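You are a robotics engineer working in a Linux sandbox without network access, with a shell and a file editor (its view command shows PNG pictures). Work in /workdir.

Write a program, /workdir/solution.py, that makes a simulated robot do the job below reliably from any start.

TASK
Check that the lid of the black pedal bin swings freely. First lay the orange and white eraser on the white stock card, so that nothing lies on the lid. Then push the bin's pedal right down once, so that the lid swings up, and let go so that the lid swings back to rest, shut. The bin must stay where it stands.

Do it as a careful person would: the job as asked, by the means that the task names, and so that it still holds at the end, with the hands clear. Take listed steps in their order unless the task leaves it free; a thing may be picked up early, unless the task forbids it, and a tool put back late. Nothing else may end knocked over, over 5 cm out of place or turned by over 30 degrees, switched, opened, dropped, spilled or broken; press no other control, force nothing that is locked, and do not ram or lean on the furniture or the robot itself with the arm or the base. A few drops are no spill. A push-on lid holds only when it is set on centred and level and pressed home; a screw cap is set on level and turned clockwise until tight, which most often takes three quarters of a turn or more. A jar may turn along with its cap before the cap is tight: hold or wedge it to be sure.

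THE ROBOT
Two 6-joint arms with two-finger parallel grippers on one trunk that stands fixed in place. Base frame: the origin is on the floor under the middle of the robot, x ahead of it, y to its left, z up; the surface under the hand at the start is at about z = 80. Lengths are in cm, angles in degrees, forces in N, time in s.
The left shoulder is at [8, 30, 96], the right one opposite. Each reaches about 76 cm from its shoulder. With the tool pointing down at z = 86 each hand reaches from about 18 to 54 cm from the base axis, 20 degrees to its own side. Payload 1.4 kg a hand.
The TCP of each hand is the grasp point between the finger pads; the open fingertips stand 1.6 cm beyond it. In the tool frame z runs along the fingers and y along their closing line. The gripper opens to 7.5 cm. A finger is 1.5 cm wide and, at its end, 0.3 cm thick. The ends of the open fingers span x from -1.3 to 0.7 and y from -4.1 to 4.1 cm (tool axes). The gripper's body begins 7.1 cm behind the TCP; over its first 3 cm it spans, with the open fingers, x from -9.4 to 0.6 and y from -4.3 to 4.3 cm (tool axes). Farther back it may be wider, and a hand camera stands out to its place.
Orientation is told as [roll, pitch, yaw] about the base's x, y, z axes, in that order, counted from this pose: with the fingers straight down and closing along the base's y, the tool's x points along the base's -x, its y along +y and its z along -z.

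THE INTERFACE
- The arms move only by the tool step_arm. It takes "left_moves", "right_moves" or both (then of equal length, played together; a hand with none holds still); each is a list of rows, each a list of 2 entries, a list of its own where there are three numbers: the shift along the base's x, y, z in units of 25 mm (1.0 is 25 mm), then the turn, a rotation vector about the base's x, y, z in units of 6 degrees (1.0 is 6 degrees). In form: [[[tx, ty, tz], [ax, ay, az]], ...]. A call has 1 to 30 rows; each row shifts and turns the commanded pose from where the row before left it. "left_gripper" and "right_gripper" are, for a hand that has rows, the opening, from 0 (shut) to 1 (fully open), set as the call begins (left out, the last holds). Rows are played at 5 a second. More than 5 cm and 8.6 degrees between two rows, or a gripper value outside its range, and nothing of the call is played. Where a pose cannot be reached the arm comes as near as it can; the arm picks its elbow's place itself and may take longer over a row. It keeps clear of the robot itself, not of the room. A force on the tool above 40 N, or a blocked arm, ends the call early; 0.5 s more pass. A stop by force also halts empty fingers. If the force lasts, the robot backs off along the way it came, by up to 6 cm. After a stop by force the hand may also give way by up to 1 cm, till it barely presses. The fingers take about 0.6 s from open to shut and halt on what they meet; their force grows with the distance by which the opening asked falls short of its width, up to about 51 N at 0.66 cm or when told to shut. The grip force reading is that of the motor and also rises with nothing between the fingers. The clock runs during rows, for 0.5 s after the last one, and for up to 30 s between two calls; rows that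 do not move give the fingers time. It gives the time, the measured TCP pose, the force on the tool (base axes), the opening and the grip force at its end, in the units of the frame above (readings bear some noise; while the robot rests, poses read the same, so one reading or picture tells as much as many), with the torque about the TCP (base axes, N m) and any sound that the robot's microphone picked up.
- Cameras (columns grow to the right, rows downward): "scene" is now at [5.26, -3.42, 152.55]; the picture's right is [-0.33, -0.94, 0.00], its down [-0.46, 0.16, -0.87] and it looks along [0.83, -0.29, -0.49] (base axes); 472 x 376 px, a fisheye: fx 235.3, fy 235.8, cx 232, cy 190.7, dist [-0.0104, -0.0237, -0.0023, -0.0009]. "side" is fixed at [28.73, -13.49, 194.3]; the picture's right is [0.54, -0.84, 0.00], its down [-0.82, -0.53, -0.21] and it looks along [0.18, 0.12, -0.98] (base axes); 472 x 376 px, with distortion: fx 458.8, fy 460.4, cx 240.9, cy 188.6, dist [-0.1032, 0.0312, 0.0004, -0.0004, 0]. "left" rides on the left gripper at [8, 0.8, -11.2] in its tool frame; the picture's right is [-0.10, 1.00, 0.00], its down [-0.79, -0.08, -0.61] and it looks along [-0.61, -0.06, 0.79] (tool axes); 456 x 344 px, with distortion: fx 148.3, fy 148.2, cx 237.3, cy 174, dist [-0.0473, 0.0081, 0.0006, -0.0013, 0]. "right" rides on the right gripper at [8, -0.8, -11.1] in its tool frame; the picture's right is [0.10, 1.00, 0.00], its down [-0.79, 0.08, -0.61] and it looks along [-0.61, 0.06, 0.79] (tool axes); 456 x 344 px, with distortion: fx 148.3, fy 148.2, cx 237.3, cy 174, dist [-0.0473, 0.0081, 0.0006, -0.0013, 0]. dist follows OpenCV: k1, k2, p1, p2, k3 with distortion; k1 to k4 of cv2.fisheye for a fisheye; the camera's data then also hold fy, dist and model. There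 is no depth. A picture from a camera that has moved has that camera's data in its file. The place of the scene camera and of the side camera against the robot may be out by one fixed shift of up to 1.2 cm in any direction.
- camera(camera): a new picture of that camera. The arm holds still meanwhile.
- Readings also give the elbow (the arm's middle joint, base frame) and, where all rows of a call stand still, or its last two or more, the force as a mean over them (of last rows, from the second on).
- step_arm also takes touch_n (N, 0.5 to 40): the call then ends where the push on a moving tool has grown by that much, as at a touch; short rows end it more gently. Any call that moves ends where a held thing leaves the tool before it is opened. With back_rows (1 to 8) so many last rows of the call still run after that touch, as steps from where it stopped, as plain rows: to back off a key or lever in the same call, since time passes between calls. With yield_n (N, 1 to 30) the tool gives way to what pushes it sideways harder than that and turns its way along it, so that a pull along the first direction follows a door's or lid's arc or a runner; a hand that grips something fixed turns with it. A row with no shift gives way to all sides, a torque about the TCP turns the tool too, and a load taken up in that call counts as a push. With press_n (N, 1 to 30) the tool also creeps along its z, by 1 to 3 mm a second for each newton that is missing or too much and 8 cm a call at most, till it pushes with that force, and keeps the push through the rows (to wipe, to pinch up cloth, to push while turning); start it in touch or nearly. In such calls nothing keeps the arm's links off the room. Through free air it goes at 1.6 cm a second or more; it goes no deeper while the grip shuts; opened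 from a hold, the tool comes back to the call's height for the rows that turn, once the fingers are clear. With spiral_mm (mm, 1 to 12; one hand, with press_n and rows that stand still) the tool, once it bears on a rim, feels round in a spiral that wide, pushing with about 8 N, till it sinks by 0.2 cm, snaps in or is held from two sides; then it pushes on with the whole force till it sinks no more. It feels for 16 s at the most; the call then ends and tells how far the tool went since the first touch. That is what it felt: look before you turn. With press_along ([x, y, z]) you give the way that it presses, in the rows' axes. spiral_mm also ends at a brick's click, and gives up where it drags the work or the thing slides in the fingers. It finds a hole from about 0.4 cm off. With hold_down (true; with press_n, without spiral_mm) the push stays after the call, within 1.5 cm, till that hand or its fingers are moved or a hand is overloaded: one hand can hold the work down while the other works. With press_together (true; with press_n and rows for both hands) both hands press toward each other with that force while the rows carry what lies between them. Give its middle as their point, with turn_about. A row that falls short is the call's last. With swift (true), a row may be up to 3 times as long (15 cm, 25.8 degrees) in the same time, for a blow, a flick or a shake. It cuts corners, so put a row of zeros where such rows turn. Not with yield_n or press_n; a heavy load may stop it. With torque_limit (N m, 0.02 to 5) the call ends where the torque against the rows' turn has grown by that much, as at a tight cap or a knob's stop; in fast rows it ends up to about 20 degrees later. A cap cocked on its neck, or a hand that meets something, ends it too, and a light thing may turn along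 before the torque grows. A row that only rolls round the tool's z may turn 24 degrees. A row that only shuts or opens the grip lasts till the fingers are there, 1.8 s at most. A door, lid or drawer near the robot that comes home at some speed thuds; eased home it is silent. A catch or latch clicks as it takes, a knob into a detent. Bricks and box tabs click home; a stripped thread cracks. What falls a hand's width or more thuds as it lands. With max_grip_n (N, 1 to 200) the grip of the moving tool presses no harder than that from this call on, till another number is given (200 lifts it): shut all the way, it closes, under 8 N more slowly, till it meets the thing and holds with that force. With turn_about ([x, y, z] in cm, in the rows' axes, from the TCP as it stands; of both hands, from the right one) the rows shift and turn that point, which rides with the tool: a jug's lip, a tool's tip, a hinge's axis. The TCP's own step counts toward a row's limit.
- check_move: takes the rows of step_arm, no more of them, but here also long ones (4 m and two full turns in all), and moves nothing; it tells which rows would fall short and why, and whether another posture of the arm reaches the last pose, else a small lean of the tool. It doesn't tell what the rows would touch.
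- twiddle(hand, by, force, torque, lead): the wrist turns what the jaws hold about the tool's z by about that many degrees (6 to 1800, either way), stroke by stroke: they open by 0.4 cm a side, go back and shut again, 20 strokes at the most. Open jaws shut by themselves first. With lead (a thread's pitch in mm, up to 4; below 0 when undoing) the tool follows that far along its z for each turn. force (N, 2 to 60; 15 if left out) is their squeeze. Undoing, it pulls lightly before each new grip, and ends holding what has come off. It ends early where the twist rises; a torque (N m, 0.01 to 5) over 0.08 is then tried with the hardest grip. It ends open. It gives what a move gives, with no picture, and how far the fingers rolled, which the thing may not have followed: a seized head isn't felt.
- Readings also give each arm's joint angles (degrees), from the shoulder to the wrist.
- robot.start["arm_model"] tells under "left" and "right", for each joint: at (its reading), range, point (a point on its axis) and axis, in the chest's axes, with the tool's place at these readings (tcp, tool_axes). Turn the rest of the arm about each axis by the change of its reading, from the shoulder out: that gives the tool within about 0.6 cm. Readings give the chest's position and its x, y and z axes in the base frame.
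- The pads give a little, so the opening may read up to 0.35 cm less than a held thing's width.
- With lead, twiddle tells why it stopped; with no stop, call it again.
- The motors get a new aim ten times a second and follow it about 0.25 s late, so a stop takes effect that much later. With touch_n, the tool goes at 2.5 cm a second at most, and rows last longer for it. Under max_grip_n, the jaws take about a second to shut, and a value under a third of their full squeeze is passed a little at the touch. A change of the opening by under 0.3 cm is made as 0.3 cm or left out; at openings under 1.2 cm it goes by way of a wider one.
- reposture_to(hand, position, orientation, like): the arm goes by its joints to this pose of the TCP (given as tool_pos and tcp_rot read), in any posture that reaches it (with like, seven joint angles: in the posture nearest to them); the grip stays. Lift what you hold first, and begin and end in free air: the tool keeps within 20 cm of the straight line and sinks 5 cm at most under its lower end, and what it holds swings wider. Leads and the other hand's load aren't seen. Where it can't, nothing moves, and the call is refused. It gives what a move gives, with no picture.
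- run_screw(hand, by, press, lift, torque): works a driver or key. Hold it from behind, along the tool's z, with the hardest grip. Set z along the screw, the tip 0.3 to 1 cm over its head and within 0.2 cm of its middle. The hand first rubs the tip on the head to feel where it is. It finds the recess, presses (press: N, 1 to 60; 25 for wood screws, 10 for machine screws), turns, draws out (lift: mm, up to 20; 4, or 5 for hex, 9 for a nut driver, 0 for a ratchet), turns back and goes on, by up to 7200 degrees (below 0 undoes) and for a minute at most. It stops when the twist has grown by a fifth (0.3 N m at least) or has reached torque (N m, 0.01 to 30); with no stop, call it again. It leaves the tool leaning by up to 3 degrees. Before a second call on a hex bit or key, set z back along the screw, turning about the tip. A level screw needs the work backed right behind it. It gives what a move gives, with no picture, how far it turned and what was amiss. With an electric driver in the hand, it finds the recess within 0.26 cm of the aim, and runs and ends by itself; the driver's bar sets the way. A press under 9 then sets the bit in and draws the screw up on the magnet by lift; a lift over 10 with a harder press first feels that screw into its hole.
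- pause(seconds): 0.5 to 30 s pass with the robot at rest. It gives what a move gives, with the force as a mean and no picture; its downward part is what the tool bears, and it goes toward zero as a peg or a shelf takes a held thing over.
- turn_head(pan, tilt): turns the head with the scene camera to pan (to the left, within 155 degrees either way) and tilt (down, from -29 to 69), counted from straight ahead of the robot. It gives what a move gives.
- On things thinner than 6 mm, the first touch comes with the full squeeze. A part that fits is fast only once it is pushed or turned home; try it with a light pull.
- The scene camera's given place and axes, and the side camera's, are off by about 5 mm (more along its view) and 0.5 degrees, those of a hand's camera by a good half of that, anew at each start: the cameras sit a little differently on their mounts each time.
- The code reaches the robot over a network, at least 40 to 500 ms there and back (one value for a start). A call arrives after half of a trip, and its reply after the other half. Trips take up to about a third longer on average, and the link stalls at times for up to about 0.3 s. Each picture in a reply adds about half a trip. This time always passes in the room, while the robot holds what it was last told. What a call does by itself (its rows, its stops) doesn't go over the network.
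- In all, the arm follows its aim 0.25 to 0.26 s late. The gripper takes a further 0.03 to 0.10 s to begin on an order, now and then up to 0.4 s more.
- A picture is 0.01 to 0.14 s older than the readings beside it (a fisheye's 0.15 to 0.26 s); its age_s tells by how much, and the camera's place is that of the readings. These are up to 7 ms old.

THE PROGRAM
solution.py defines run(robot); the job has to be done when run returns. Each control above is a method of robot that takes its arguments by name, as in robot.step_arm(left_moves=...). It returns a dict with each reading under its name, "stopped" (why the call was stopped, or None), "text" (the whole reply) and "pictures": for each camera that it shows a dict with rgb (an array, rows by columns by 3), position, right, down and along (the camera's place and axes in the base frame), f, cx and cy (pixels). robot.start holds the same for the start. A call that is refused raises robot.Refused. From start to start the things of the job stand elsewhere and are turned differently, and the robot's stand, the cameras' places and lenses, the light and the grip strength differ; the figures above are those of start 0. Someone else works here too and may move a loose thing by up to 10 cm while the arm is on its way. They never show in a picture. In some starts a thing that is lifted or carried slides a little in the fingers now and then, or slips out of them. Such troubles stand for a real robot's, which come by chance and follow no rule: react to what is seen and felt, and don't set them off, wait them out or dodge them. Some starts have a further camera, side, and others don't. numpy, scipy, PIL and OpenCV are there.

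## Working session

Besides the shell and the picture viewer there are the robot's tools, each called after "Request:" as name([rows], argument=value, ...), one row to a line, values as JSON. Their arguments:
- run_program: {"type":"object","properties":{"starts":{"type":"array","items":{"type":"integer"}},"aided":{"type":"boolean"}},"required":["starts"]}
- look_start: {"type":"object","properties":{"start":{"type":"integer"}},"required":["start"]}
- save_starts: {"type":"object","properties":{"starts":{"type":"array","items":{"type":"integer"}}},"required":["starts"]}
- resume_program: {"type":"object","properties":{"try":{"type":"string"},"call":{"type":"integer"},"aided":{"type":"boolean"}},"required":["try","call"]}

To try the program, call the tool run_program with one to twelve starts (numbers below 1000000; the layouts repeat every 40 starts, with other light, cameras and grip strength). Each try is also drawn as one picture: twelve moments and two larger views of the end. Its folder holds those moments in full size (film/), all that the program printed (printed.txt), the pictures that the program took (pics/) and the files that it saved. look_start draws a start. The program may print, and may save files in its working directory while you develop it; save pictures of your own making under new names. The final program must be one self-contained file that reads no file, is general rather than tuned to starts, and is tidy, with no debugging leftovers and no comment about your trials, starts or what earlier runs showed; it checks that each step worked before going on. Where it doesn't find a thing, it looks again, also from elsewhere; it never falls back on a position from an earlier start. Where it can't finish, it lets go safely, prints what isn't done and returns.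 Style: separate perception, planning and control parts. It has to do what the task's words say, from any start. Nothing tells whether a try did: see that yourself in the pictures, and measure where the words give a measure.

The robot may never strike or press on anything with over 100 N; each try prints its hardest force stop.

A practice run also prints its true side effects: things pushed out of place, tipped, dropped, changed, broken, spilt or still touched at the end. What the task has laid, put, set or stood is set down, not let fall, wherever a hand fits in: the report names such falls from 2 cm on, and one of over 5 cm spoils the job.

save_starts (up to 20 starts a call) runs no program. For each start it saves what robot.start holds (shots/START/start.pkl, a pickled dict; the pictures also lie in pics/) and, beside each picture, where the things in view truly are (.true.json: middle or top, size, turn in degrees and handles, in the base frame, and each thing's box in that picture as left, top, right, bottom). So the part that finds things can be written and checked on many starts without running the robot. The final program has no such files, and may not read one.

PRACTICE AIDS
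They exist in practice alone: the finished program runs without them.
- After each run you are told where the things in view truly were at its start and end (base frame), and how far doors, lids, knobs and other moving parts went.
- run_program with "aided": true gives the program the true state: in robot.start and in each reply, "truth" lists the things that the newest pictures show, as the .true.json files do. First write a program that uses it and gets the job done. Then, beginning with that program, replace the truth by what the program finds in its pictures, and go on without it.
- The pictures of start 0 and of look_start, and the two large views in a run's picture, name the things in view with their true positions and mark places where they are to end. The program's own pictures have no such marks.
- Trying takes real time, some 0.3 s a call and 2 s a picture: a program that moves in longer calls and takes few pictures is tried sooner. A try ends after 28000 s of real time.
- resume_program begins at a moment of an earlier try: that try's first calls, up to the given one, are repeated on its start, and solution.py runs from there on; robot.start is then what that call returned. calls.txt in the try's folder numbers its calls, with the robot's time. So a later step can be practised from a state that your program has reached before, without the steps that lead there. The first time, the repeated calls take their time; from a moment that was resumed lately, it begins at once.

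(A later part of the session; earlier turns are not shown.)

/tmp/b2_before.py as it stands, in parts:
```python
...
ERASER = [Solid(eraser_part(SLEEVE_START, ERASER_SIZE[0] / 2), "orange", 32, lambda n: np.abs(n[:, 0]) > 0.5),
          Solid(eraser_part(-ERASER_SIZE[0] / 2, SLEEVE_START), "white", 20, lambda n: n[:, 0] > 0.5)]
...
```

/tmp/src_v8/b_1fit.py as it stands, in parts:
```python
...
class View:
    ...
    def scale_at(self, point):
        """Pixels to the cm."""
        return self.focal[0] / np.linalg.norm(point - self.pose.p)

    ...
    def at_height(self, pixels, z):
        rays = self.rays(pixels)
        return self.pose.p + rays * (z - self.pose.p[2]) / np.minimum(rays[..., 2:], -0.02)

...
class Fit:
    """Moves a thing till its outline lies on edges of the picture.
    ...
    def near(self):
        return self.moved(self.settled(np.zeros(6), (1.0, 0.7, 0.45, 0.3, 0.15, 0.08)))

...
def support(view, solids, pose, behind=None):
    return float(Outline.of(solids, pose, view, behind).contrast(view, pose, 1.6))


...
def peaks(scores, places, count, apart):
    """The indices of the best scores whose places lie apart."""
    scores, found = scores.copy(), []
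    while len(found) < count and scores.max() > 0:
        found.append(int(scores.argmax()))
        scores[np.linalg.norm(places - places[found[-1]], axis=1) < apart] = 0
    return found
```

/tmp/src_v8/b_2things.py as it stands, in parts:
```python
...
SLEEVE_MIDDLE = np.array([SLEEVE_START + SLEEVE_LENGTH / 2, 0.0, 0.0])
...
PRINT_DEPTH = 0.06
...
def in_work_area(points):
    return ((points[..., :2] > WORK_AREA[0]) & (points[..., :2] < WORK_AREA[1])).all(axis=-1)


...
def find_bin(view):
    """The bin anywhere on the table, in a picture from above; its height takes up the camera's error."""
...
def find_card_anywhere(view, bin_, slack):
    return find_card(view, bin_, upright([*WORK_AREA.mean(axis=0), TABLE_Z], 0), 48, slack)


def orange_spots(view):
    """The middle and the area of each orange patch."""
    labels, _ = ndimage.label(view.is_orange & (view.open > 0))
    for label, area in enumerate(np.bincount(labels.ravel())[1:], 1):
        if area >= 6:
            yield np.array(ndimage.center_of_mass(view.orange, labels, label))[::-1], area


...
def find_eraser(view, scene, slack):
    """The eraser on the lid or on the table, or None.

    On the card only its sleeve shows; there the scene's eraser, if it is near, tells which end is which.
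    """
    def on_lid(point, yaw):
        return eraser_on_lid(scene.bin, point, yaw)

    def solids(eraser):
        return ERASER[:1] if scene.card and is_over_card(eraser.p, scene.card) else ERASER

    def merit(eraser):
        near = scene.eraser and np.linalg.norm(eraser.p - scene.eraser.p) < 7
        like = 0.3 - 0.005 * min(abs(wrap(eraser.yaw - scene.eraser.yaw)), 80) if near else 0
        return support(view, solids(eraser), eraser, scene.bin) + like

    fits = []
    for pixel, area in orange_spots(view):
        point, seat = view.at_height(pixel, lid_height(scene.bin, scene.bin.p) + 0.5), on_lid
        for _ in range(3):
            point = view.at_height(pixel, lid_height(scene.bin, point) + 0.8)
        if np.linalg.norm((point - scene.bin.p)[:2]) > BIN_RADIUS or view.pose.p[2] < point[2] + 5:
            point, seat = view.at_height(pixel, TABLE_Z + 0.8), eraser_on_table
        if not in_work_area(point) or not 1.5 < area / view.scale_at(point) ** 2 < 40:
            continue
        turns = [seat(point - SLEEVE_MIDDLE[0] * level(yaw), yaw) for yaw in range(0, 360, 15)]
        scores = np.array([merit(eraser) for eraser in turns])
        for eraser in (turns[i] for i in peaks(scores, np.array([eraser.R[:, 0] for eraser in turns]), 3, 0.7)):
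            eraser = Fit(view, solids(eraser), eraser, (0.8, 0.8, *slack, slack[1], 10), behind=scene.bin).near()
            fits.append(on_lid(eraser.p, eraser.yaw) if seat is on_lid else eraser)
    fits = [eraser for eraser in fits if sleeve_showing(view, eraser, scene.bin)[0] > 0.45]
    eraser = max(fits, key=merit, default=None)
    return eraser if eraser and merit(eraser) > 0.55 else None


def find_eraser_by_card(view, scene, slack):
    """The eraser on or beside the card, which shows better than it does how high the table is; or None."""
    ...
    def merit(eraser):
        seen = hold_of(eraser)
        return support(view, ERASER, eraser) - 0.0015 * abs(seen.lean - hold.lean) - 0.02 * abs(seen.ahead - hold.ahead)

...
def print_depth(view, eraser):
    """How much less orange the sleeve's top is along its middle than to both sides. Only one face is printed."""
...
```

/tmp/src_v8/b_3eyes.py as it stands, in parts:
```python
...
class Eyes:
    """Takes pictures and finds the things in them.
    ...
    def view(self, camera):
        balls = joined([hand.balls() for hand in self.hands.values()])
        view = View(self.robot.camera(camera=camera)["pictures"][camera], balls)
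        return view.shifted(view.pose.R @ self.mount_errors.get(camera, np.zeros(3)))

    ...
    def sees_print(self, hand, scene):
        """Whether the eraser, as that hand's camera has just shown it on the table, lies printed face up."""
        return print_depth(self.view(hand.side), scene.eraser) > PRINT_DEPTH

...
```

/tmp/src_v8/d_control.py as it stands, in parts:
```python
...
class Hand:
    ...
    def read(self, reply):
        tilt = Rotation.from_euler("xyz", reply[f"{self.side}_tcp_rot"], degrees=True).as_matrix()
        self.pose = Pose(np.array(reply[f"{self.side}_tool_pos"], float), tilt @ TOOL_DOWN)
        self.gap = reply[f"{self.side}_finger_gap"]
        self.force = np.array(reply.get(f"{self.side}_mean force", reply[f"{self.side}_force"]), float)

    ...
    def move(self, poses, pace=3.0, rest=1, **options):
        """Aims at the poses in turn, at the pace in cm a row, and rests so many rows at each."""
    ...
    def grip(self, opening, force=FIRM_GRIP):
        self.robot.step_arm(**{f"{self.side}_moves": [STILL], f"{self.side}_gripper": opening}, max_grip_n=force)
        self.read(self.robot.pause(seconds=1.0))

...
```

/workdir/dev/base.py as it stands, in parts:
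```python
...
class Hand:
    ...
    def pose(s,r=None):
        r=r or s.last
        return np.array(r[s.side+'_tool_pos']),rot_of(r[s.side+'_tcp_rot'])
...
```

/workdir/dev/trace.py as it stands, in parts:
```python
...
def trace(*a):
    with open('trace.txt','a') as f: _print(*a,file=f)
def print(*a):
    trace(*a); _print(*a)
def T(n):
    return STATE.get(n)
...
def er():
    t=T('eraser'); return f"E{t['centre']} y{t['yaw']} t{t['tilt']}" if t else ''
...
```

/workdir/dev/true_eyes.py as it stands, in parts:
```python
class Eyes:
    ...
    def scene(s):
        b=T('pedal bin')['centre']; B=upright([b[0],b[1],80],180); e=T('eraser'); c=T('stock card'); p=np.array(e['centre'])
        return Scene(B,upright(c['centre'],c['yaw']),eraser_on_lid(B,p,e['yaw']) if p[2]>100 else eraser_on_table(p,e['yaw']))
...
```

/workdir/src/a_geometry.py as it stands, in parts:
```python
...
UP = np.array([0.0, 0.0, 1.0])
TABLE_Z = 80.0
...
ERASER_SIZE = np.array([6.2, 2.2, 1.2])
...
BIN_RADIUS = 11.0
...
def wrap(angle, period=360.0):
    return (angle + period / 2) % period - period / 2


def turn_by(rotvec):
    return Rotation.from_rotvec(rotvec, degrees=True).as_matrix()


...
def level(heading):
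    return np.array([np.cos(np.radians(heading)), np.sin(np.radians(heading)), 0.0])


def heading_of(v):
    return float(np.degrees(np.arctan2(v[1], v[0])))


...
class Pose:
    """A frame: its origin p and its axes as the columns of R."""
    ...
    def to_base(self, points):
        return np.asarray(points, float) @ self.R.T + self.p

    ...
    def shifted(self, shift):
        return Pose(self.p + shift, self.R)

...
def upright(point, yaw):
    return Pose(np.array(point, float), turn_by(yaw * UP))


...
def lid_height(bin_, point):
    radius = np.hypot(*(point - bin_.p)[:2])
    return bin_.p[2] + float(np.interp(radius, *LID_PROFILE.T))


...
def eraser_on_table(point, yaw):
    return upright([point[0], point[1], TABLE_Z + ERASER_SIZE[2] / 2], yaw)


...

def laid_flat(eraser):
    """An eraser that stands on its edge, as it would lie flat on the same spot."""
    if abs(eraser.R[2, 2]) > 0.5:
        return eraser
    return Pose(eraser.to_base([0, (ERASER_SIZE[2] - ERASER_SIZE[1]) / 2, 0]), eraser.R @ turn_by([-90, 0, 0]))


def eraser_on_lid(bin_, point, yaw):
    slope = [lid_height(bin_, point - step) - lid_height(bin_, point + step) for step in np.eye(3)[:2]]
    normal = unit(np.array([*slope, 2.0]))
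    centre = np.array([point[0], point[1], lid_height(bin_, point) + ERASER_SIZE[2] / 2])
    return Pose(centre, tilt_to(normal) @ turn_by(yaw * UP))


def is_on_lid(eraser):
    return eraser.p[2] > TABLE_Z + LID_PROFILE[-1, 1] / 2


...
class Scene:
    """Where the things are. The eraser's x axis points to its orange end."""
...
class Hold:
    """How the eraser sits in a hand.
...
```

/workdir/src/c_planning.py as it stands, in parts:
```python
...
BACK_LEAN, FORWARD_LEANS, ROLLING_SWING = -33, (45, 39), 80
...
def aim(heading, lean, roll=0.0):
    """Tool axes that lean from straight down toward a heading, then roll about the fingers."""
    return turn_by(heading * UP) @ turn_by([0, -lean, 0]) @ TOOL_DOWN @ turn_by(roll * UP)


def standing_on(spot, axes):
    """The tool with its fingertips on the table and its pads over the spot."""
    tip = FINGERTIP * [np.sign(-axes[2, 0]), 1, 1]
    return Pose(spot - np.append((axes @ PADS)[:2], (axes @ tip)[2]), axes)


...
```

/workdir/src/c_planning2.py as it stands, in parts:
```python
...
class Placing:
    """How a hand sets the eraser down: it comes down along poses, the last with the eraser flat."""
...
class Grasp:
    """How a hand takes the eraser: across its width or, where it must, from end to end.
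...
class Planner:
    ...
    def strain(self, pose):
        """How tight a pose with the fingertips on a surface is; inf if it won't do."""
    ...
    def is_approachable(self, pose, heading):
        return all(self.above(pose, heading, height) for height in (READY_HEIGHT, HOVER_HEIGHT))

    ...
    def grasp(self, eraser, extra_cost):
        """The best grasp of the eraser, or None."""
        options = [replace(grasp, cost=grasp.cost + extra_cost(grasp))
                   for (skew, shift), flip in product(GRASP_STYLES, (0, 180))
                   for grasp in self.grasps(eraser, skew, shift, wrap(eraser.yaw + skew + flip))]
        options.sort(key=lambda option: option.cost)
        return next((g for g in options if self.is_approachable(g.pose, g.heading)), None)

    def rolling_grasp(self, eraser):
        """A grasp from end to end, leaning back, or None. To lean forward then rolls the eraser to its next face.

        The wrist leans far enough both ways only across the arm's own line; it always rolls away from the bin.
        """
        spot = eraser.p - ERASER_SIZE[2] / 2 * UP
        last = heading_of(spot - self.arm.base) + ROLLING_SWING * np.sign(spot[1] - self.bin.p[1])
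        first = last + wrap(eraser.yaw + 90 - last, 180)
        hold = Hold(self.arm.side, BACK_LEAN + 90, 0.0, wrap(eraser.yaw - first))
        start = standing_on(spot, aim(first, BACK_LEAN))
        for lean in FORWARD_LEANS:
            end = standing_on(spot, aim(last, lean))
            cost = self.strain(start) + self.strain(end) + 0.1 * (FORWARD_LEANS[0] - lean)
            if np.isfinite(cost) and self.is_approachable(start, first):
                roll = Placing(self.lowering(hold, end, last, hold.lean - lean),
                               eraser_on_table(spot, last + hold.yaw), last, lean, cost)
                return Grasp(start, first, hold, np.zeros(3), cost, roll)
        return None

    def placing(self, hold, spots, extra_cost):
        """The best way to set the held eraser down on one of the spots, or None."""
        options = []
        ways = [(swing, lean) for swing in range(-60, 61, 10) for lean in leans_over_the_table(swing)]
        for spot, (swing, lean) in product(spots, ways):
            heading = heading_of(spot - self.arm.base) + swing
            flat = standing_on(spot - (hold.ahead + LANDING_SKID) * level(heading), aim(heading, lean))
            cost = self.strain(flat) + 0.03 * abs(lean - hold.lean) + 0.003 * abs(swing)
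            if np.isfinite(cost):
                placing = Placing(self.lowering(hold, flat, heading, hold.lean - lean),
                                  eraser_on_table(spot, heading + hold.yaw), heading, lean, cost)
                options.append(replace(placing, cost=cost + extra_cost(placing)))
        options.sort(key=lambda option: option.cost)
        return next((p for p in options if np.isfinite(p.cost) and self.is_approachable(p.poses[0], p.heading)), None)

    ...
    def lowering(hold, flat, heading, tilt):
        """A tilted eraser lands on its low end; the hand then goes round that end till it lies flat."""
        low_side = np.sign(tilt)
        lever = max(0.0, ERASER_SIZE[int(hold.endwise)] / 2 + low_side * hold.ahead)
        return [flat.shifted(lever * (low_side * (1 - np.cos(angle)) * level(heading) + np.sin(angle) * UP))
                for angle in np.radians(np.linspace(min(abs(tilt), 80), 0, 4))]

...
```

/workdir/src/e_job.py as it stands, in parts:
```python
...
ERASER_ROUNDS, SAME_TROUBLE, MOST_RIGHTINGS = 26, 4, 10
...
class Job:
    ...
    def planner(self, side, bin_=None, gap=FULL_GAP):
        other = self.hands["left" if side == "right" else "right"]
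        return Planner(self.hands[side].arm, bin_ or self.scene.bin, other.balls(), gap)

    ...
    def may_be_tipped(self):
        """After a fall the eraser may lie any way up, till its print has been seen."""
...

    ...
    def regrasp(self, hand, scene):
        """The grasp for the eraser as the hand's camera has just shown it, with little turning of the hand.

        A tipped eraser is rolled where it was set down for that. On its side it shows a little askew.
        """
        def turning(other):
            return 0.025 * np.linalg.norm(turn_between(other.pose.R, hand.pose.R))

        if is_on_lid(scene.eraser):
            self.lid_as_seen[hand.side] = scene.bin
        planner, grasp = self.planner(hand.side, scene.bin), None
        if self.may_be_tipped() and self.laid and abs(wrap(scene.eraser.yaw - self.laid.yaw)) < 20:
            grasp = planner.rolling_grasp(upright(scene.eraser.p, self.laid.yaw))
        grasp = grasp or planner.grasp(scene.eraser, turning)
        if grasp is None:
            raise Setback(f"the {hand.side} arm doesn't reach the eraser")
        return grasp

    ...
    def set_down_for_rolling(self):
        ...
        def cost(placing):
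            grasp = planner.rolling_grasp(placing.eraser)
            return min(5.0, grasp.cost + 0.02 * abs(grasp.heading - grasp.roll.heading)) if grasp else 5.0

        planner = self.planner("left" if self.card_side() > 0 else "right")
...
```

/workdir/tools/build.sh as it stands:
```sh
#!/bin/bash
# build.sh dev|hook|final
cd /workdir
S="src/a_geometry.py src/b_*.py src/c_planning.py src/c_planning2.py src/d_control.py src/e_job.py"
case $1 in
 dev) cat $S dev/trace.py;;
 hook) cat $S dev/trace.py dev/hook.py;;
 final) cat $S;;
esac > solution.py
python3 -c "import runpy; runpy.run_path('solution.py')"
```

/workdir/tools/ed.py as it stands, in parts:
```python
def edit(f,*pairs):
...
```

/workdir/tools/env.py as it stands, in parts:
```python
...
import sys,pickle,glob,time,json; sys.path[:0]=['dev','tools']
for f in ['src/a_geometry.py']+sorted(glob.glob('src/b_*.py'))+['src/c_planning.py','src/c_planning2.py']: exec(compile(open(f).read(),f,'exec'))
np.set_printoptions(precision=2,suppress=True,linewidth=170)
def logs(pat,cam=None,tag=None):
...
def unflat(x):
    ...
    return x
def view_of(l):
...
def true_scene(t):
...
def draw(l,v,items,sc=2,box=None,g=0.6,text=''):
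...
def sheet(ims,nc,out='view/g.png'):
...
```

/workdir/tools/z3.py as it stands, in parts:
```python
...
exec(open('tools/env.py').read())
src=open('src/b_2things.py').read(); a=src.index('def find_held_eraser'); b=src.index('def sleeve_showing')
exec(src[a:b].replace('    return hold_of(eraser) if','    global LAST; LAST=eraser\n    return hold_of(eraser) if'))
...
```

```bash
cd /workdir; python3 - <<'E'
exec(open('tools/ed.py').read())
edit('src/a_geometry.py',("def laid_flat(","def eraser_on_lid("),'''def is_on_edge(eraser):
    return eraser.R[2, 2] < 0.5


def laid_flat(eraser):
    """The eraser as it would lie flat on the same spot."""
    drop = (ERASER_SIZE[1] - ERASER_SIZE[2]) / 2
    return Pose(eraser.to_base([0, -drop, 0]), eraser.R @ turn_by([-90, 0, 0])) if is_on_edge(eraser) else eraser


''')
edit('src/b_2things.py',
 '"""The eraser on the lid or on the table, or None.','"""The eraser on the lid, or flat or on its edge on the table; or None.',
 "return support(view, solids(eraser), eraser, scene.bin) + like\n","return support(view, solids(eraser), eraser, scene.bin) + like - 0.1 * is_on_edge(eraser)\n",
 ("    fits = []\n    for pixel, area in orange_spots(view):","    fits = [eraser for eraser in fits if sleeve_showing"),
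'''    def fits_at(point, seat):
        turns = [seat(point - SLEEVE_MIDDLE[0] * level(yaw), yaw) for yaw in range(0, 360, 15)]
        scores = np.array([merit(eraser) for eraser in turns])
        for eraser in (turns[i] for i in peaks(scores, np.array([eraser.R[:, 0] for eraser in turns]), 3, 0.7)):
            eraser = Fit(view, solids(eraser), eraser, (0.8, 0.8, *slack, slack[1], 10), behind=scene.bin).near()
            yield on_lid(eraser.p, eraser.yaw) if seat is on_lid else eraser

    fits = []
    for pixel, area in orange_spots(view):
        point = view.at_height(pixel, lid_height(scene.bin, scene.bin.p) + 0.5)
        for _ in range(3):
            point = view.at_height(pixel, lid_height(scene.bin, point) + 0.8)
        seats = [(point, on_lid)]
        if np.linalg.norm((point - scene.bin.p)[:2]) > BIN_RADIUS or view.pose.p[2] < point[2] + 5:
            seats = [(view.at_height(pixel, TABLE_Z + 0.8), eraser_on_table),
                     (view.at_height(pixel, TABLE_Z + 1.3), eraser_on_edge)]
        for point, seat in seats:
            if in_work_area(point) and 1.5 < area / view.scale_at(point) ** 2 < 40:
                fits += fits_at(point, seat)
''')
edit('src/b_3eyes.py',"return print_depth(self.view(hand.side), scene.eraser) > PRINT_DEPTH",
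 "return not is_on_edge(scene.eraser) and print_depth(self.view(hand.side), scene.eraser) > PRINT_DEPTH")
edit('src/c_planning2.py',
 '''        """The best grasp of the eraser, or None."""
''','''        """The best grasp of the eraser, or None."""
        eraser = laid_flat(eraser)
''',
 ("    def rolling_grasp(self","    def placing(self"),'''    def rolling_grasp(self, eraser, spot):
        """A grasp from end to end, leaning back, or None. To lean forward then rolls the eraser to its next face.

        The wrist leans far enough both ways only across the arm's own line; it always rolls away from the bin.
        """
        last = heading_of(spot - self.arm.base) + ROLLING_SWING * np.sign(spot[1] - self.bin.p[1])
        first = last + wrap(eraser.yaw + 90 - last, 180)
        hold = Hold(self.arm.side, BACK_LEAN + 90, 0.0, wrap(eraser.yaw - first))
        start = standing_on(laid_flat(eraser).p - ERASER_SIZE[2] / 2 * UP, aim(first, BACK_LEAN))
        for lean in FORWARD_LEANS:
            end = standing_on(np.append(spot[:2], TABLE_Z), aim(last, lean))
            cost = self.strain(start) + self.strain(end) + 0.1 * (FORWARD_LEANS[0] - lean) + 0.02 * abs(first - last)
            if np.isfinite(cost) and self.is_approachable(start, first):
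                roll = Placing(self.lowering(hold, end, last, hold.lean - lean),
                               eraser_on_table(spot, last + hold.yaw), last, lean, cost)
                return Grasp(start, first, hold, np.zeros(3), cost, roll)
        return None

''')
edit('src/e_job.py',
 "        A tipped eraser is rolled where it was set down for that. On its side it shows a little askew.\n","        A tipped eraser is rolled, if it lies where it was set down for that.\n",
 '''        if self.may_be_tipped() and self.laid and abs(wrap(scene.eraser.yaw - self.laid.yaw)) < 20:
            grasp = planner.rolling_grasp(upright(scene.eraser.p, self.laid.yaw))
''','''        if self.may_be_tipped() and self.laid and np.linalg.norm(scene.eraser.p - self.laid.p) < 5:
            grasp = planner.rolling_grasp(scene.eraser, self.laid.p)
''',
 '''            grasp = planner.rolling_grasp(placing.eraser)
            return min(5.0, grasp.cost + 0.02 * abs(grasp.heading - grasp.roll.heading)) if grasp else 5.0
''','''            grasp = planner.rolling_grasp(placing.eraser, placing.eraser.p)
            return min(5.0, grasp.cost) if grasp else 5.0
''')
E
cat > tools/e2.py <<'E'
exec(open('tools/env.py').read())
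from multiprocessing import Pool
def one(l):
    t=l['truth']['eraser']
    if t['centre'][2]>100 or t['centre'][2]<70 or 'eraser' not in l['seen']: return None
    v=view_of(l); B=find_bin(v)
    if B is None: return None
    err=TABLE_Z-B.p[2]; v=v.shifted(err*UP); B=B.shifted(err*UP)
    card=find_card_anywhere(v,B,(0.05,0.05))
    exp=unflat(l['args'][0]) if l['args'] else None
    e=find_eraser(v,Scene(B,card,exp),(0.05,0.05))
    return l['id'],l['cam'],t['tilt'],e and is_on_edge(e),e and (e.p-t['centre']).round(1),e and round(wrap(e.yaw-t['yaw'],180))
L=[l for p in sys.argv[1:] for l in logs(p,('scene','side'),('survey',))]
with Pool(2) as P: R=[r for r in P.map(one,L) if r]
from collections import Counter
print(Counter((r[1],70<r[2]<110,r[3]) for r in R))
for r in R:
    if r[3] is None or r[3]!=(70<r[2]<110) or abs(r[5])>12: print(*r)
E
time python3 tools/e2.py '03[2-8]*' '02[5-6]*'
```

```text
Counter({('scene', False, np.False_): 138, ('scene', True, None): 37, ('scene', True, np.False_): 18, ('scene', True, np.True_): 11, ('side', True, None): 10})
035_start2:18 scene 90 None None None
035_start2:19 side 90 None None None
035_start2:20 scene 90 None None None
035_start2:21 scene 90 None None None
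035_start2:22 scene 90 False [43.4 -5.4 -2.5] -16
035_start2:23 scene 90 None None None
035_start2:24 side 90 None None None
035_start2:25 scene 90 None None None
035_start2:26 scene 90 None None None
035_start2:27 scene 90 None None None
035_start2:30 scene 90 None None None
035_start2:31 side 90 None None None
035_start2:32 scene 90 None None None
035_start2:33 scene 90 None None None
035_start2:34 scene 90 None None None
035_start2:37 scene 90 None None None
035_start2:38 side 90 None None None
035_start2:39 scene 90 None None None
035_start2:40 scene 90 None None None
035_start2:41 scene 90 None None None
035_start2:44 scene 90 None None None
035_start2:45 side 90 None None None
035_start2:46 scene 90 None None None
035_start2:47 scene 90 None None None
035_start2:48 scene 90 None None None
035_start7:36 scene 90 None None None
035_start7:37 side 90 None None None
035_start7:38 scene 90 None None None
035_start7:39 scene 90 None None None
035_start7:40 scene 90 None None None
035_start7:43 scene 90 None None None
035_start7:44 side 90 None None None
035_start7:45 scene 90 None None None
035_start7:46 scene 90 False [ 1.   1.7 -2.5] -34
035_start7:52 scene 90 None None None
035_start7:53 side 90 None None None
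035_start7:54 scene 90 None None None
035_start7:55 scene 90 None None None
035_start7:56 scene 90 None None None
035_start7:59 scene 90 None None None
035_start7:60 side 90 None None None
035_start7:61 scene 90 None None None
035_start7:62 scene 90 None None None
035_start7:63 scene 90 None None None
035_start7:66 scene 90 None None None
035_start7:67 side 90 None None None
035_start7:68 scene 90 None None None
035_start7:69 scene 90 None None None
035_start7:70 scene 90 None None None
036_start2:18 scene 90 False [ 1.7 -0.2 -0.5] 2
036_start2:28 scene 90 False [ 1.7 -0.4 -0.5] 4
036_start2:41 scene 90 False [ 1.7 -0.3 -0.5] 2
037_start17:28 scene 90 False [ 1.1  0.4 -0.5] -9
038_start17:18 scene 90 False [ 0.8  0.1 -0.5] -5
038_start2:15 scene 90 False [ 1.6 -0.4 -0.5] -3
038_start2:25 scene 90 False [ 1.6 -0.4 -0.5] -7
038_start2:40 scene 90 False [ 1.4 -0.5 -0.5] 7
038_start2:44 scene 90 False [ 1.5 -0.5 -0.5] 7
038_start2:48 scene 90 False [ 1.5 -0.6 -0.5] 7
038_start2:52 scene 90 False [ 1.5 -0.5 -0.5] 7
038_start4:15 scene 90 False [-0.6 -0.4 -0.5] -5
038_start4:28 scene 90 False [-0.6 -0.5 -0.5] -6
038_start4:55 scene 90 False [-0.6 -0.4 -0.5] -4
038_start4:60 scene 90 False [-0.8 -0.6 -0.5] -8
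038_start7:67 scene 90 False [ 0.3  1.5 -0.5] 3
real	5m35.354s
user	9m56.377s
sys	0m0.759s
```

```bash
cd /workdir; cp dev/hook.py dev/hook_rolls.py; cat > dev/hook.py <<'E'


# ---- development only: does the grip force matter for keeping the eraser?
MOST_RIGHTINGS=99; ERASER_ROUNDS=60
class Enough(Exception): pass
Eyes.sees_print=lambda s,h,sc: False
_co=Job.close_on
def lifts(s,hand,kind):
    for k in range(12):
        n=STATE['n']=STATE.get('n',0)+1
        if n>96: raise Enough()
        F=(9,25,200)[n%3]
        base=hand.aimed; e0=er()
        hand.grip(0.0,F); g=hand.gap
        try:
            hand.move([base.shifted(6*UP)],pace=1.5,rest=4); e1=er(); g1=hand.gap
            hand.move([base],pace=1.0)
            trace('LIFT',kind,F,'ok',g,g1,e0,e1)
        except Setback:
            trace('LIFT',kind,F,'SLIP',g,e0,er()); hand.grip(0.0,F); raise
        hand.grip(min(1,(g+1.2)/7.5))
def _c(s,hand,hold):
    _co(s,hand,hold); s.face_up=False
    if not is_on_lid(s.scene.eraser):
        lifts(s,hand,'L' if hold.endwise else 'W'); hand.grip(0.0,25)
Job.close_on=_c
_rg=Job.regrasp
def _g(s,hand,scene):
    laid=s.laid
    if STATE.get('n',0)//12%2: s.laid=None
    try: return _rg(s,hand,scene)
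    finally: s.laid=laid
Job.regrasp=_g
_le=Job.lay_eraser
def _l(s):
    try: _le(s)
    except Enough: pass
Job.lay_eraser=_l
Job.work_pedal=Job.check_end=lambda s:None
E
tools/build.sh hook
```

```text
(no output)
```

Request:
run_program(starts=[4,7], aided=true)

```text
start 4: the program ran to its end; ended at 1929 s after 1039 calls; force stops 2, the hardest at 40 N; side effects: eraser is still touched; picture: runs/039_start4/film.png
truly, at the start (base frame, cm): eraser middle [54.7, -12.1, 119.4], turned -77.0 degrees; stock card middle [57.4, 18.9, 80.0], turned -9.0 degrees; pedal middle [41.5, -10.0, 83.9], turned to -0.0 degrees (shut 0.0, open 6.0); sponge middle [63.0, 33.0, 81.6]; rubber stamp middle [63.0, -38.0, 83.9], turned -90.0 degrees; pedal bin middle [55.0, -10.0, 97.2], turned -90.0 degrees; spray bottle middle [62.5, 48.0, 93.5], turned -70.0 degrees; ink pad middle [72.0, -29.0, 80.8], turned -90.0 degrees; spray bottle trigger middle [61.2, 51.4, 102.5], turned to -0.0 degrees (shut 0.0, open 20.0); pedal bin lid middle [54.9, -10.0, 116.3], turned to -0.0 degrees (shut 0.0, open 94.0); microfibre cloth middle [81.2, 37.7, 81.9], its own corners [[85.3, 48.1, 80.3], [90.8, 35.3, 80.3], [73.9, 30.5, 80.3], [81.5, 43.3, 84.5]], 32% lying open; price card middle [80.3, 15.0, 84.4], turned -90.0 degrees; label roll middle [83.0, -29.0, 83.1], turned -90.0 degrees; print key middle [71.2, -61.6, 85.2], slid to -0.0 (shut 0.0, open 0.3)
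truly, at the end (base frame, cm): eraser middle [42.7, 24.4, 85.6], turned -19.0 degrees; stock card middle [57.4, 18.9, 80.0], turned -9.0 degrees; pedal middle [41.5, -10.0, 83.9], turned to -0.0 degrees (shut 0.0, open 6.0); sponge middle [63.0, 33.0, 81.6]; spray bottle middle [62.5, 48.0, 93.5], turned -70.0 degrees; spray bottle trigger middle [61.2, 51.4, 102.5], turned to -0.0 degrees (shut 0.0, open 20.0); rubber stamp middle [63.0, -38.0, 83.9], turned -90.0 degrees; pedal bin middle [55.0, -10.0, 97.2], turned -90.0 degrees; price card middle [80.3, 15.0, 84.4], turned -90.0 degrees; pedal bin lid middle [54.9, -10.0, 116.3], turned to -0.0 degrees (shut 0.0, open 94.0); microfibre cloth middle [81.2, 37.7, 81.9], its own corners [[85.3, 48.1, 80.3], [90.8, 35.3, 80.3], [73.9, 30.5, 80.3], [81.5, 43.3, 84.5]], 32% lying open; price card middle [85.3, 15.0, 84.4], turned -90.0 degrees; card block middle [85.0, 15.0, 81.3], turned -90.0 degrees; ink pad middle [72.0, -29.0, 80.8], turned -90.0 degrees
truly, parts that move: pedal turns from 0 (shut) to 6 (open) degrees: -0 at the start, -0 to -0 on the way, -0 at the end; spray bottle trigger turns from 0 (shut) to 20 (open) degrees: -0 at the start, -0 to -0 on the way, -0 at the end; pedal bin lid turns from 0 (shut) to 94 (open) degrees: -0 at the start, -0 to -0 on the way, -0 at the end; print key slides from 0 (shut) to 3 (open) mm: -0 at the start, -0 to -0 on the way, -0 at the end
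Trying again: the left arm stopped: stopped in row 8 (left hand): the held thing left the tool; the commanded pose is now the measured one.
Trying again: the left arm stopped: stopped in row 6 (left hand): the held thing left the tool; the commanded pose is now the measured one.
Trying again: the left arm stopped: stopped in row 5 (left hand): the held thing left the tool; the commanded pose is now the measured one.
Trying again: the left arm stopped: stopped in row 8 (left hand): the held thing left the tool; the commanded pose is now the measured one.
Trying again: the left arm stopped: stopped in row 9 (left hand): the held thing left the tool; the commanded pose is now the measured one.
Trying again: the left arm stopped: stopped in row 9 (left hand): the held thing left the tool; the commanded pose is now the measured one.
Trying again: the left arm stopped: stopped in row 7 (left hand): the held thing left the tool; the commanded pose is now the measured one.
Trying again: the left arm stopped: stopped in row 8 (left hand): the force on the tool passed its limit at 40 N (the readings are from after the stop); the commanded pose is now the measured one.
Trying again: the left arm stopped: stopped in row 7 (left hand): the held thing left the tool; the commanded pose is now the measured one.
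Trying again: the left arm stopped: stopped in row 8 (left hand): the held thing left the tool; the commanded pose is now the measured one.
Trying again: the left arm stopped: stopped in row 5 (left hand): the held thing left the tool; the commanded pose is now the measured one.
Trying again: the eraser slipped out of the fingers.
Trying again: the looks at the eraser don't agree.
Trying again: the looks at the eraser don't agree.
Trying again: the looks at the eraser don't agree.
Trying again: the fingers shut to 0.0 cm, which isn't the eraser.
Trying again: the left arm stopped: stopped in row 9 (left hand): the held thing left the tool; the commanded pose is now the measured one.
Trying again: the left arm stopped: stopped in row 9 (left hand): the held thing left the tool; the commanded pose is now the measured one.
Done: the eraser lies on the card, and the lid swung up and fell shut again.

start 7: the program ran to its end; ended at 751 s after 479 calls; force stops 4, the hardest at 40 N; side effects: eraser tipped; picture: runs/039_start7/film.png
truly, at the start (base frame, cm): eraser middle [57.8, -13.4, 119.4], turned 99.0 degrees; stock card middle [44.4, 4.0, 80.0], turned -26.0 degrees; pedal middle [41.5, -15.0, 83.9], turned to -0.0 degrees (shut 0.0, open 6.0); sponge middle [63.0, 28.0, 81.6]; spray bottle middle [62.5, 43.0, 93.5], turned -70.0 degrees; pedal bin middle [55.0, -15.0, 97.2], turned -90.0 degrees; spray bottle trigger middle [61.2, 46.4, 102.5], turned to -0.0 degrees (shut 0.0, open 20.0); rubber stamp middle [63.0, -43.0, 83.9], turned -90.0 degrees; pedal bin lid middle [54.9, -15.0, 116.3], turned to -0.0 degrees (shut 0.0, open 94.0); ink pad middle [72.0, -34.0, 80.8], turned -90.0 degrees; microfibre cloth middle [81.2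, 32.7, 81.9], its own corners [[85.3, 43.1, 80.3], [90.8, 30.3, 80.3], [73.9, 25.5, 80.3], [81.5, 38.3, 84.5]], 32% lying open
truly, at the end (base frame, cm): eraser middle [31.7, 18.3, 81.1], turned 144.0 degrees; stock card middle [44.4, 4.0, 80.0], turned -26.0 degrees; pedal middle [41.5, -15.0, 83.9], turned to -0.0 degrees (shut 0.0, open 6.0); spray bottle trigger middle [61.2, 46.4, 102.5], turned to -0.0 degrees (shut 0.0, open 20.0); spray bottle middle [62.5, 43.0, 93.5], turned -70.0 degrees; pedal bin middle [55.0, -15.0, 97.2], turned -90.0 degrees; rubber stamp middle [63.0, -43.0, 83.9], turned -90.0 degrees; pedal bin lid middle [54.9, -15.0, 116.3], turned to -0.0 degrees (shut 0.0, open 94.0); sponge middle [63.0, 28.0, 81.6]; ink pad middle [72.0, -34.0, 80.8], turned -90.0 degrees
truly, parts that move: pedal turns from 0 (shut) to 6 (open) degrees: -0 at the start, -0 to -0 on the way, -0 at the end; spray bottle trigger turns from 0 (shut) to 20 (open) degrees: -0 at the start, -0 to -0 on the way, -0 at the end; pedal bin lid turns from 0 (shut) to 94 (open) degrees: -0 at the start, -0 to -0 on the way, -0 at the end
Trying again: the left arm stopped: stopped in row 7 (left hand): the held thing left the tool; the commanded pose is now the measured one.
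Trying again: the left arm stopped: stopped in row 8 (left hand): the force on the tool passed its limit at 40 N (the readings are from after the stop); the commanded pose is now the measured one.
Trying again: the left arm stopped: stopped in row 7 (left hand): the held thing left the tool; the commanded pose is now the measured one.
Trying again: the left arm stopped: stopped in row 8 (left hand): the force on the tool passed its limit at 40 N (the readings are from after the stop); the commanded pose is now the measured one.
Trying again: the left arm stopped: stopped in row 8 (left hand): the held thing left the tool; the commanded pose is now the measured one.
Trying again: the left arm stopped: stopped in row 8 (left hand): the force on the tool passed its limit at 40 N (the readings are from after the stop); the commanded pose is now the measured one.
Trying again: the left arm stopped: stopped in row 5 (left hand): the held thing left the tool; the commanded pose is now the measured one.
Trying again: the left arm stopped: stopped in row 9 (left hand): the held thing left the tool; the commanded pose is now the measured one.
Trying again: the left arm stopped: stopped in row 9 (left hand): the held thing left the tool; the commanded pose is now the measured one.
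Not done: lay the eraser on the card; push the pedal right down and let go; see the lid shut and the eraser in place (the left arm stopped: stopped in row 8 (left hand): the force on the tool passed its limit at 40 N (the readings are from after the stop); the commanded pose is now the measured one).
```

```bash
cd /workdir; for r in runs/039_*; do echo == $r; grep LIFT $r/trace.txt | awk '{printf "%s%s%s ", $2,$3,($4=="ok"?"":"!!")}'; echo; done; cat runs/039_*/trace.txt | grep LIFT | awk '{c[$2" "$3" "$4]++} END{for(k in c) print k,c[k]}' | sort
```

```text
== runs/039_start4
L25 L200 L9 L25 L200 L9!! W25 W200!! W9 W25 W200 W9 W25 W200 W9 W25!! W200 W9 W25 W200 W9 W25 W200 W9 W25 W200!! W9!! W25 W200 W9 W25 W200 W9 W25 W200 W9!! W25 W200 W9 W25 W200 W9 W25 W200 W9 W25!! W200!! W9 W25 W200 W9!! W25 W200 W9 W25 W200 W9 W25 W200 W9 W25 W200 W9!! W25 W200!! W9 W25 W200 W9 W25 W200 W9 W25 W200 W9 W25 W200 W9!! W25 W200 W9 W25 W200 W9!! W25 W200 W9 W25 W200 W9 W25 W200 W9 W25 W200 W9 
== runs/039_start7
L25 L200 L9!! W25 W200!! L9!! W25!! L200 L9 L25 L200 L9!! W25 W200 W9 W25 W200 W9 W25 W200!! W9 W25 W200!! W9!! W25!! W200!! 
L 200 ok 5
L 25 ok 4
L 9 SLIP 4
L 9 ok 2
W 200 SLIP 8
W 200 ok 28
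W 25 SLIP 4
W 25 ok 33
W 9 SLIP 7
W 9 ok 27
```

```bash
cd /workdir; grep -v orange runs/039_start4/trace.txt | grep -B14 -m1 "don't agree" | cut -c1-170; grep -B3 -A1 "passed its limit" runs/039_start7/trace.txt | cut -c1-170 | head -12; grep -B12 -m1 "shut to 0.0" runs/039_start4/trace.txt | cut -c1-170
```

```text
LIFT W 25 ok 0.0 0.0 E[40.9, 23.1, 80.6] y-11.0 t0 E[40.9, 23.1, 80.6] y-11.0 t0
1401.6 grip (0.16,) gap 1.21 E[40.9, 23.1, 80.6] y-11.0 t0
1404.5 grip (0.0, 200) gap 0.0 E[40.9, 23.1, 80.6] y-11.0 t0
LIFT W 200 ok 0.0 0.0 E[40.9, 23.1, 80.6] y-11.0 t0 E[40.9, 23.1, 80.6] y-11.0 t0
1412.6 grip (0.16,) gap 1.21 E[40.9, 23.1, 80.6] y-11.0 t0
1415.6 grip (0.0, 25) gap 0.0 E[40.9, 23.1, 80.6] y-11.0 t0
1418.6 rise gap 0.0 E[40.9, 23.1, 80.6] y-11.0 t0
Trying again: the eraser slipped out of the fingers.
1421.1 survey bin [ 54.2 -10.9  80. ] y-180 card [56.4 18.  80. ] y-8 er [39.7 22.3 80.6] y167 E[40.9, 23.1, 80.6] y-11.0 t0 C[57.4, 18.9] y-9.0
1421.1 choose_grasp left c1.1 h-31 l36 a-0.0 W [39.4 22.5 81.6] skew -18
1427.8 look_at_eraser bin turn [-0.   0.   0.1] er [42.8 22.1 80.8] y168 E[40.9, 23.1, 80.6] y-11.0 t0
1430.4 look_at_eraser bin turn [-0.   0.   0.1] er [45.  20.4 80.8] y164 E[40.9, 23.1, 80.6] y-11.0 t0
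1432.8 look_at_eraser bin turn [-0.   0.   0.1] er [41.4 22.5 81.5] y169 E[40.9, 23.1, 80.6] y-11.0 t0
1435.3 look_at_eraser bin turn [-0.   0.   0.1] er [47.6 20.9 80.7] y147 E[40.9, 23.1, 80.6] y-11.0 t0
Trying again: the looks at the eraser don't agree.
LIFT W 25 ok 2.13 2.13 E[34.8, 23.2, 80.6] y158.0 t0 E[33.7, 23.3, 85.2] y158.0 t2
 212.8 grip (0.444,) gap 3.3 E[34.8, 23.1, 80.6] y158.0 t0
 215.3 grip (0.0, 200) gap 2.07 E[34.8, 23.1, 80.6] y157.0 t0
   !! 219.8 stopped in row 8 (left hand): the force on the tool passed its limit at 40 N (the readings are from after the stop); the commanded pose is now the measured on
LIFT W 200 SLIP 2.07 E[34.8, 23.1, 80.6] y158.0 t0 E[34.5, 23.1, 80.6] y157.0 t1
 222.1 grip (0.0, 200) gap 2.07 E[34.5, 23.2, 80.6] y157.0 t1
 224.3 rise gap 2.07 E[34.2, 23.2, 87.0] y157.0 t1
Trying again: the left arm stopped: stopped in row 8 (left hand): the force on the tool passed its limit at 40 N (the readings are from after the stop); the commanded pos
 232.6 grip (0.0, 2) gap 2.16 E[37.3, 22.2, 81.1] y156.0 t3
--
 303.8 grip (0.0, 9) gap 2.13 E[38.2, 22.3, 80.6] y163.0 t0
 306.6 grip (0.0, 25) gap 2.1 E[38.2, 22.3, 80.6] y163.0 t0
Trying again: the looks at the eraser don't agree.
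1479.8 survey bin [ 54.2 -10.9  80. ] y-180 card [56.4 18.  80. ] y-8 er [39.7 22.3 80.6] y167 E[40.9, 23.1, 80.6] y-11.0 t0 C[57.4, 18.9] y-9.0
1479.8 choose_grasp left c2.3 h-31 l36 a-0.0 W [39.5 22.5 81.6] skew -18
1485.8 look_at_eraser bin turn [-0.   0.   0.1] er [42.8 22.1 80.7] y167 E[40.9, 23.1, 80.6] y-11.0 t0
1488.3 look_at_eraser bin turn [-0.   0.   0.1] er [45.6 20.1 80.7] y164 E[40.9, 23.1, 80.6] y-11.0 t0
1490.6 look_at_eraser bin turn [-0.   0.   0.1] er [43.1 21.8 81.1] y153 E[40.9, 23.1, 80.6] y-11.0 t0
1493.1 look_at_eraser bin turn [-0.   0.   0.1] er [43.5 21.  80.8] y160 E[40.9, 23.1, 80.6] y-11.0 t0
1505.5 land 0.72 free 1.2 [44.05 20.87 82.56] lag[0.4 0.2 1.7] F[-4. -0.  8.] gap 7.44 E[40.9, 23.1, 80.6] y-11.0 t0
1505.5 straddle_eraser left c0.4 h-20 l36 a-0.6 W [43.6 20.9 81.8]
1512.7 grip (0.0, 9) gap 0.0 E[40.9, 23.3, 80.6] y-7.0 t0
1516.4 grip (1.0,) gap 7.44 E[40.9, 23.3, 80.6] y-7.0 t0
1519.5 rise gap 7.44 E[40.9, 23.3, 80.6] y-7.0 t0
Trying again: the fingers shut to 0.0 cm, which isn't the eraser.
```

```bash
cd /workdir; cat > tools/e3.py <<'E'
exec(open('tools/env.py').read())
L=[l for l in logs(sys.argv[1],('left','right'),('look_at_eraser',)) if abs(l['truth']['eraser']['centre'][0]-float(sys.argv[2]))<0.05 and abs(l['truth']['eraser']['centre'][1]-float(sys.argv[3]))<0.05][:int(sys.argv[4])]
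ims=[]
for l in L:
    sc=Scene(*[unflat(x) for x in l['args'][0][1:]]); v=view_of(l)
    e=find_eraser(v,sc,(1.0,2.5)); T=true_scene(l['truth'])
    h=l['hands'][l['cam']]
    print(l['id'],'hand',h[0].round(1),'gap',h[2],'prior',sc.eraser.p.round(1),'fit',e and (e.p.round(1),round(e.yaw),is_on_edge(e),round(support(v,ERASER,e),2)))
    ims.append(draw(l,v,[(ERASER,e,(0,255,0)),(ERASER,T.eraser,(255,0,255))],sc=1.4,box=(100,40,400,300)))
sheet(ims,3)
E
python3 tools/e3.py 039_start4 40.9 23.1 6
```

```text
039_start4:48 hand [39.8 22.6 89.7] gap 7.47 prior [39.7 22.3 80.6] fit (array([42.8, 22.1, 80.8]), 168, np.False_, 0.82)
039_start4:49 hand [43.3 22.1 85.2] gap 7.47 prior [42.8 22.1 80.8] fit (array([45. , 20.4, 80.8]), 164, np.False_, 0.68)
039_start4:50 hand [45.3 20.4 84.9] gap 7.47 prior [45.  20.4 80.8] fit (array([41.4, 22.5, 81.5]), 169, np.False_, 1.0)
039_start4:51 hand [41.7 22.4 85.1] gap 7.47 prior [41.4 22.5 81.5] fit (array([47.6, 20.9, 80.7]), 147, np.False_, 0.41)
039_start4:53 hand [39.9 22.7 89.8] gap 7.47 prior [39.7 22.3 80.6] fit (array([42.8, 22.1, 80.7]), 168, np.False_, 0.83)
039_start4:54 hand [43.4 22.2 85.1] gap 7.47 prior [42.8 22.1 80.7] fit (array([45.4, 20.2, 80.8]), 164, np.False_, 0.6)
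```

View /workdir/view/g.png

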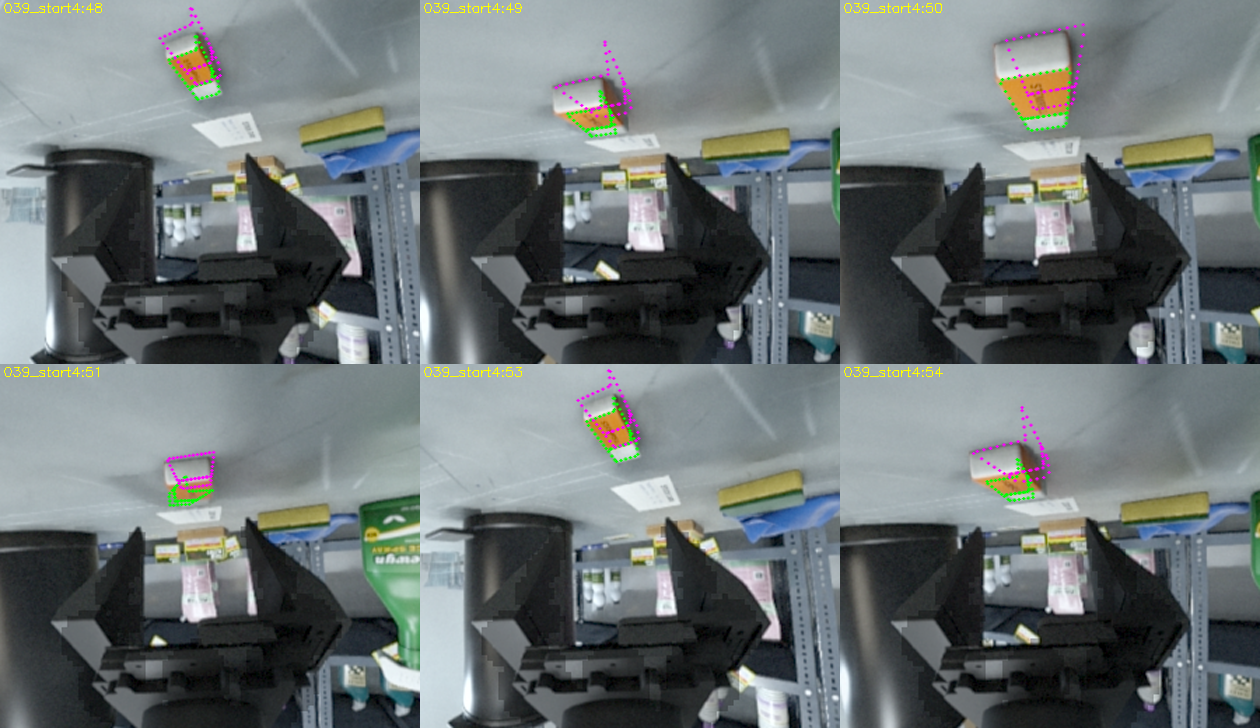

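```bash
cd /workdir; cat > tools/e4.py <<'E'
exec(open('tools/env.py').read())
from multiprocessing import Pool
def one(l):
    sc=Scene(*[unflat(x) for x in l['args'][0][1:]])
    t=l['truth']['eraser']
    if t['centre'][2]>100 or t['centre'][2]<70 or is_on_lid(sc.eraser) or t['centre'][2]>82: return None
    v=view_of(l); t0=time.time()
    e=find_eraser_by_card(v,sc,(1.0,2.5)) or find_eraser(v,sc,(1.0,2.5))
    low=l['hands'][l['cam']][0][2]<86.5
    if e is None: return l['id'],low,None
    return l['id'],low,(e.p-t['centre']).round(1),round(wrap(e.yaw-t['yaw'],180)),is_on_edge(e)==(70<t['tilt']<110),round(support(v,ERASER,e),2),time.time()-t0
L=[l for p in sys.argv[2:] for l in logs(p,('left','right'),('look_at_eraser',))]
with Pool(2) as P: R=[r for r in P.map(one,L) if r]
pickle.dump(R,open(sys.argv[1],'wb'))
print(len(R),'none',sum(r[2] is None for r in R)); R=[r for r in R if r[2] is not None]
for low in (0,1):
    Q=[r for r in R if r[1]==low]; d=np.array([np.hypot(*r[2][:2]) for r in Q])
    print('low' if low else 'high',len(Q),'err',np.percentile(d,[50,90,97,100]).round(1),'yaw',np.percentile([abs(r[3]) for r in Q],[50,90,97,100]),'edge wrong',sum(not r[4] for r in Q),'support',np.percentile([r[5] for r in Q],[0,3,10,50]).round(2),'t',np.mean([r[6] for r in Q]).round(2))
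print([r[:6] for r in R if np.hypot(*r[2][:2])>2.6 or abs(r[3])>10])
E
python3 tools/e4.py /tmp/e4a.pkl '03[2-9]*' '02[3-6]*'; python3 - <<'E'
exec(open('tools/ed.py').read())
edit('src/b_2things.py',
 ("    def fits_at(point, seat):","    fits = [eraser for eraser in fits if sleeve_showing"),
'''    def fits_at(point, seat, rise):
        turns = [seat(point - SLEEVE_MIDDLE[0] * level(yaw), yaw).shifted(rise * UP) for yaw in range(0, 360, 15)]
        scores = np.array([merit(eraser) for eraser in turns])
        for eraser in (turns[i] for i in peaks(scores, np.array([eraser.R[:, 0] for eraser in turns]), 3, 0.7)):
            eraser = Fit(view, solids(eraser), eraser, (0.8, 0.8, *slack, slack[1], 10), behind=scene.bin).near()
            yield on_lid(eraser.p, eraser.yaw) if seat is on_lid else eraser

    fits = []
    for pixel, area in orange_spots(view):
        point = view.at_height(pixel, lid_height(scene.bin, scene.bin.p) + 0.5)
        for _ in range(3):
            point = view.at_height(pixel, lid_height(scene.bin, point) + 0.8)
        starts = [(point, on_lid, 0)]
        if np.linalg.norm((point - scene.bin.p)[:2]) > BIN_RADIUS or view.pose.p[2] < point[2] + 5:
            starts = [(view.at_height(pixel, TABLE_Z + rise + top), seat, rise)
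                      for seat, top in ((eraser_on_table, 0.8), (eraser_on_edge, 1.3))
                      for rise in range(-int(slack[0]), int(slack[0]) + 1)]
        for point, seat, rise in starts:
            if in_work_area(point) and 1.5 < area / view.scale_at(point) ** 2 < 40:
                fits += fits_at(point, seat, rise)
''')
E
python3 tools/e4.py /tmp/e4b.pkl '03[2-9]*' '02[3-6]*'
```

```text
353 none 1
high 196 err [0.8 1.4 1.8 2.3] yaw [1. 3. 4. 4.] edge wrong 1 support [0.56 0.7  0.75 0.94] t 0.22
low 156 err [0.6 1.8 5.3 7.1] yaw [ 1.  3.  6. 22.] edge wrong 0 support [0.38 0.52 0.74 0.97] t 0.22
[('033_start0:17', np.True_, array([ 2.4,  1.2, -0.8]), 2, np.True_, 0.67), ('039_start4:49', np.True_, array([ 4.1, -2.7,  0.2]), -5, np.True_, 0.68), ('039_start4:51', np.True_, array([ 6.7, -2.2,  0.1]), -22, np.True_, 0.41), ('039_start4:54', np.True_, array([ 4.5, -2.9,  0.2]), -5, np.True_, 0.6), ('039_start4:56', np.True_, array([ 4.6, -0.9,  0.2]), -2, np.True_, 0.8), ('039_start4:59', np.True_, array([ 4.4, -2.8,  0.2]), -6, np.True_, 0.66), ('039_start4:61', np.True_, array([ 6.5, -2.2,  0.1]), -22, np.True_, 0.4), ('039_start4:64', np.True_, array([ 4.7, -3. ,  0.1]), -5, np.True_, 0.52), ('039_start4:65', np.True_, array([ 2.2, -1.3,  0.5]), -16, np.True_, 0.51), ('039_start4:66', np.True_, array([ 2.6, -2.1,  0.2]), -9, np.True_, 0.61), ('039_start4:70', np.True_, array([ 6. , -2.8,  0.2]), 0, np.True_, 0.48)]
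353 none 0
high 196 err [0.8 1.7 2.1 3.2] yaw [1. 3. 3. 4.] edge wrong 1 support [0.56 0.71 0.79 0.95] t 0.45
low 157 err [ 0.6  1.4  3.8 10.8] yaw [ 1.    3.    4.32 85.  ] edge wrong 3 support [0.38 0.64 0.74 0.98] t 0.42
[('035_start7:31', np.False_, array([ 2.2, -2.3, -1.2]), -2, np.True_, 0.88), ('037_start11:20', np.True_, array([-1.8, -2.1, -0. ]), 2, np.True_, 0.93), ('038_start2:43', np.True_, array([ 5.3, -1.6, -2.1]), 2, np.False_, 0.7), ('038_start2:47', np.True_, array([ 5.3, -1.3, -2.2]), 0, np.False_, 0.68), ('038_start4:16', np.False_, array([ 2.3, -1.5, -0.8]), -1, np.True_, 0.71), ('039_start4:49', np.True_, array([ 4.1, -2.7,  0.2]), -5, np.True_, 0.68), ('039_start4:66', np.True_, array([ 2.6, -2.1,  0.2]), -9, np.True_, 0.61), ('039_start4:72', np.True_, array([10.4, -2.8, -0.6]), 85, np.True_, 0.62), ('039_start7:54', np.True_, array([ 7. ,  0.5, -2.3]), -1, np.False_, 0.71)]
```

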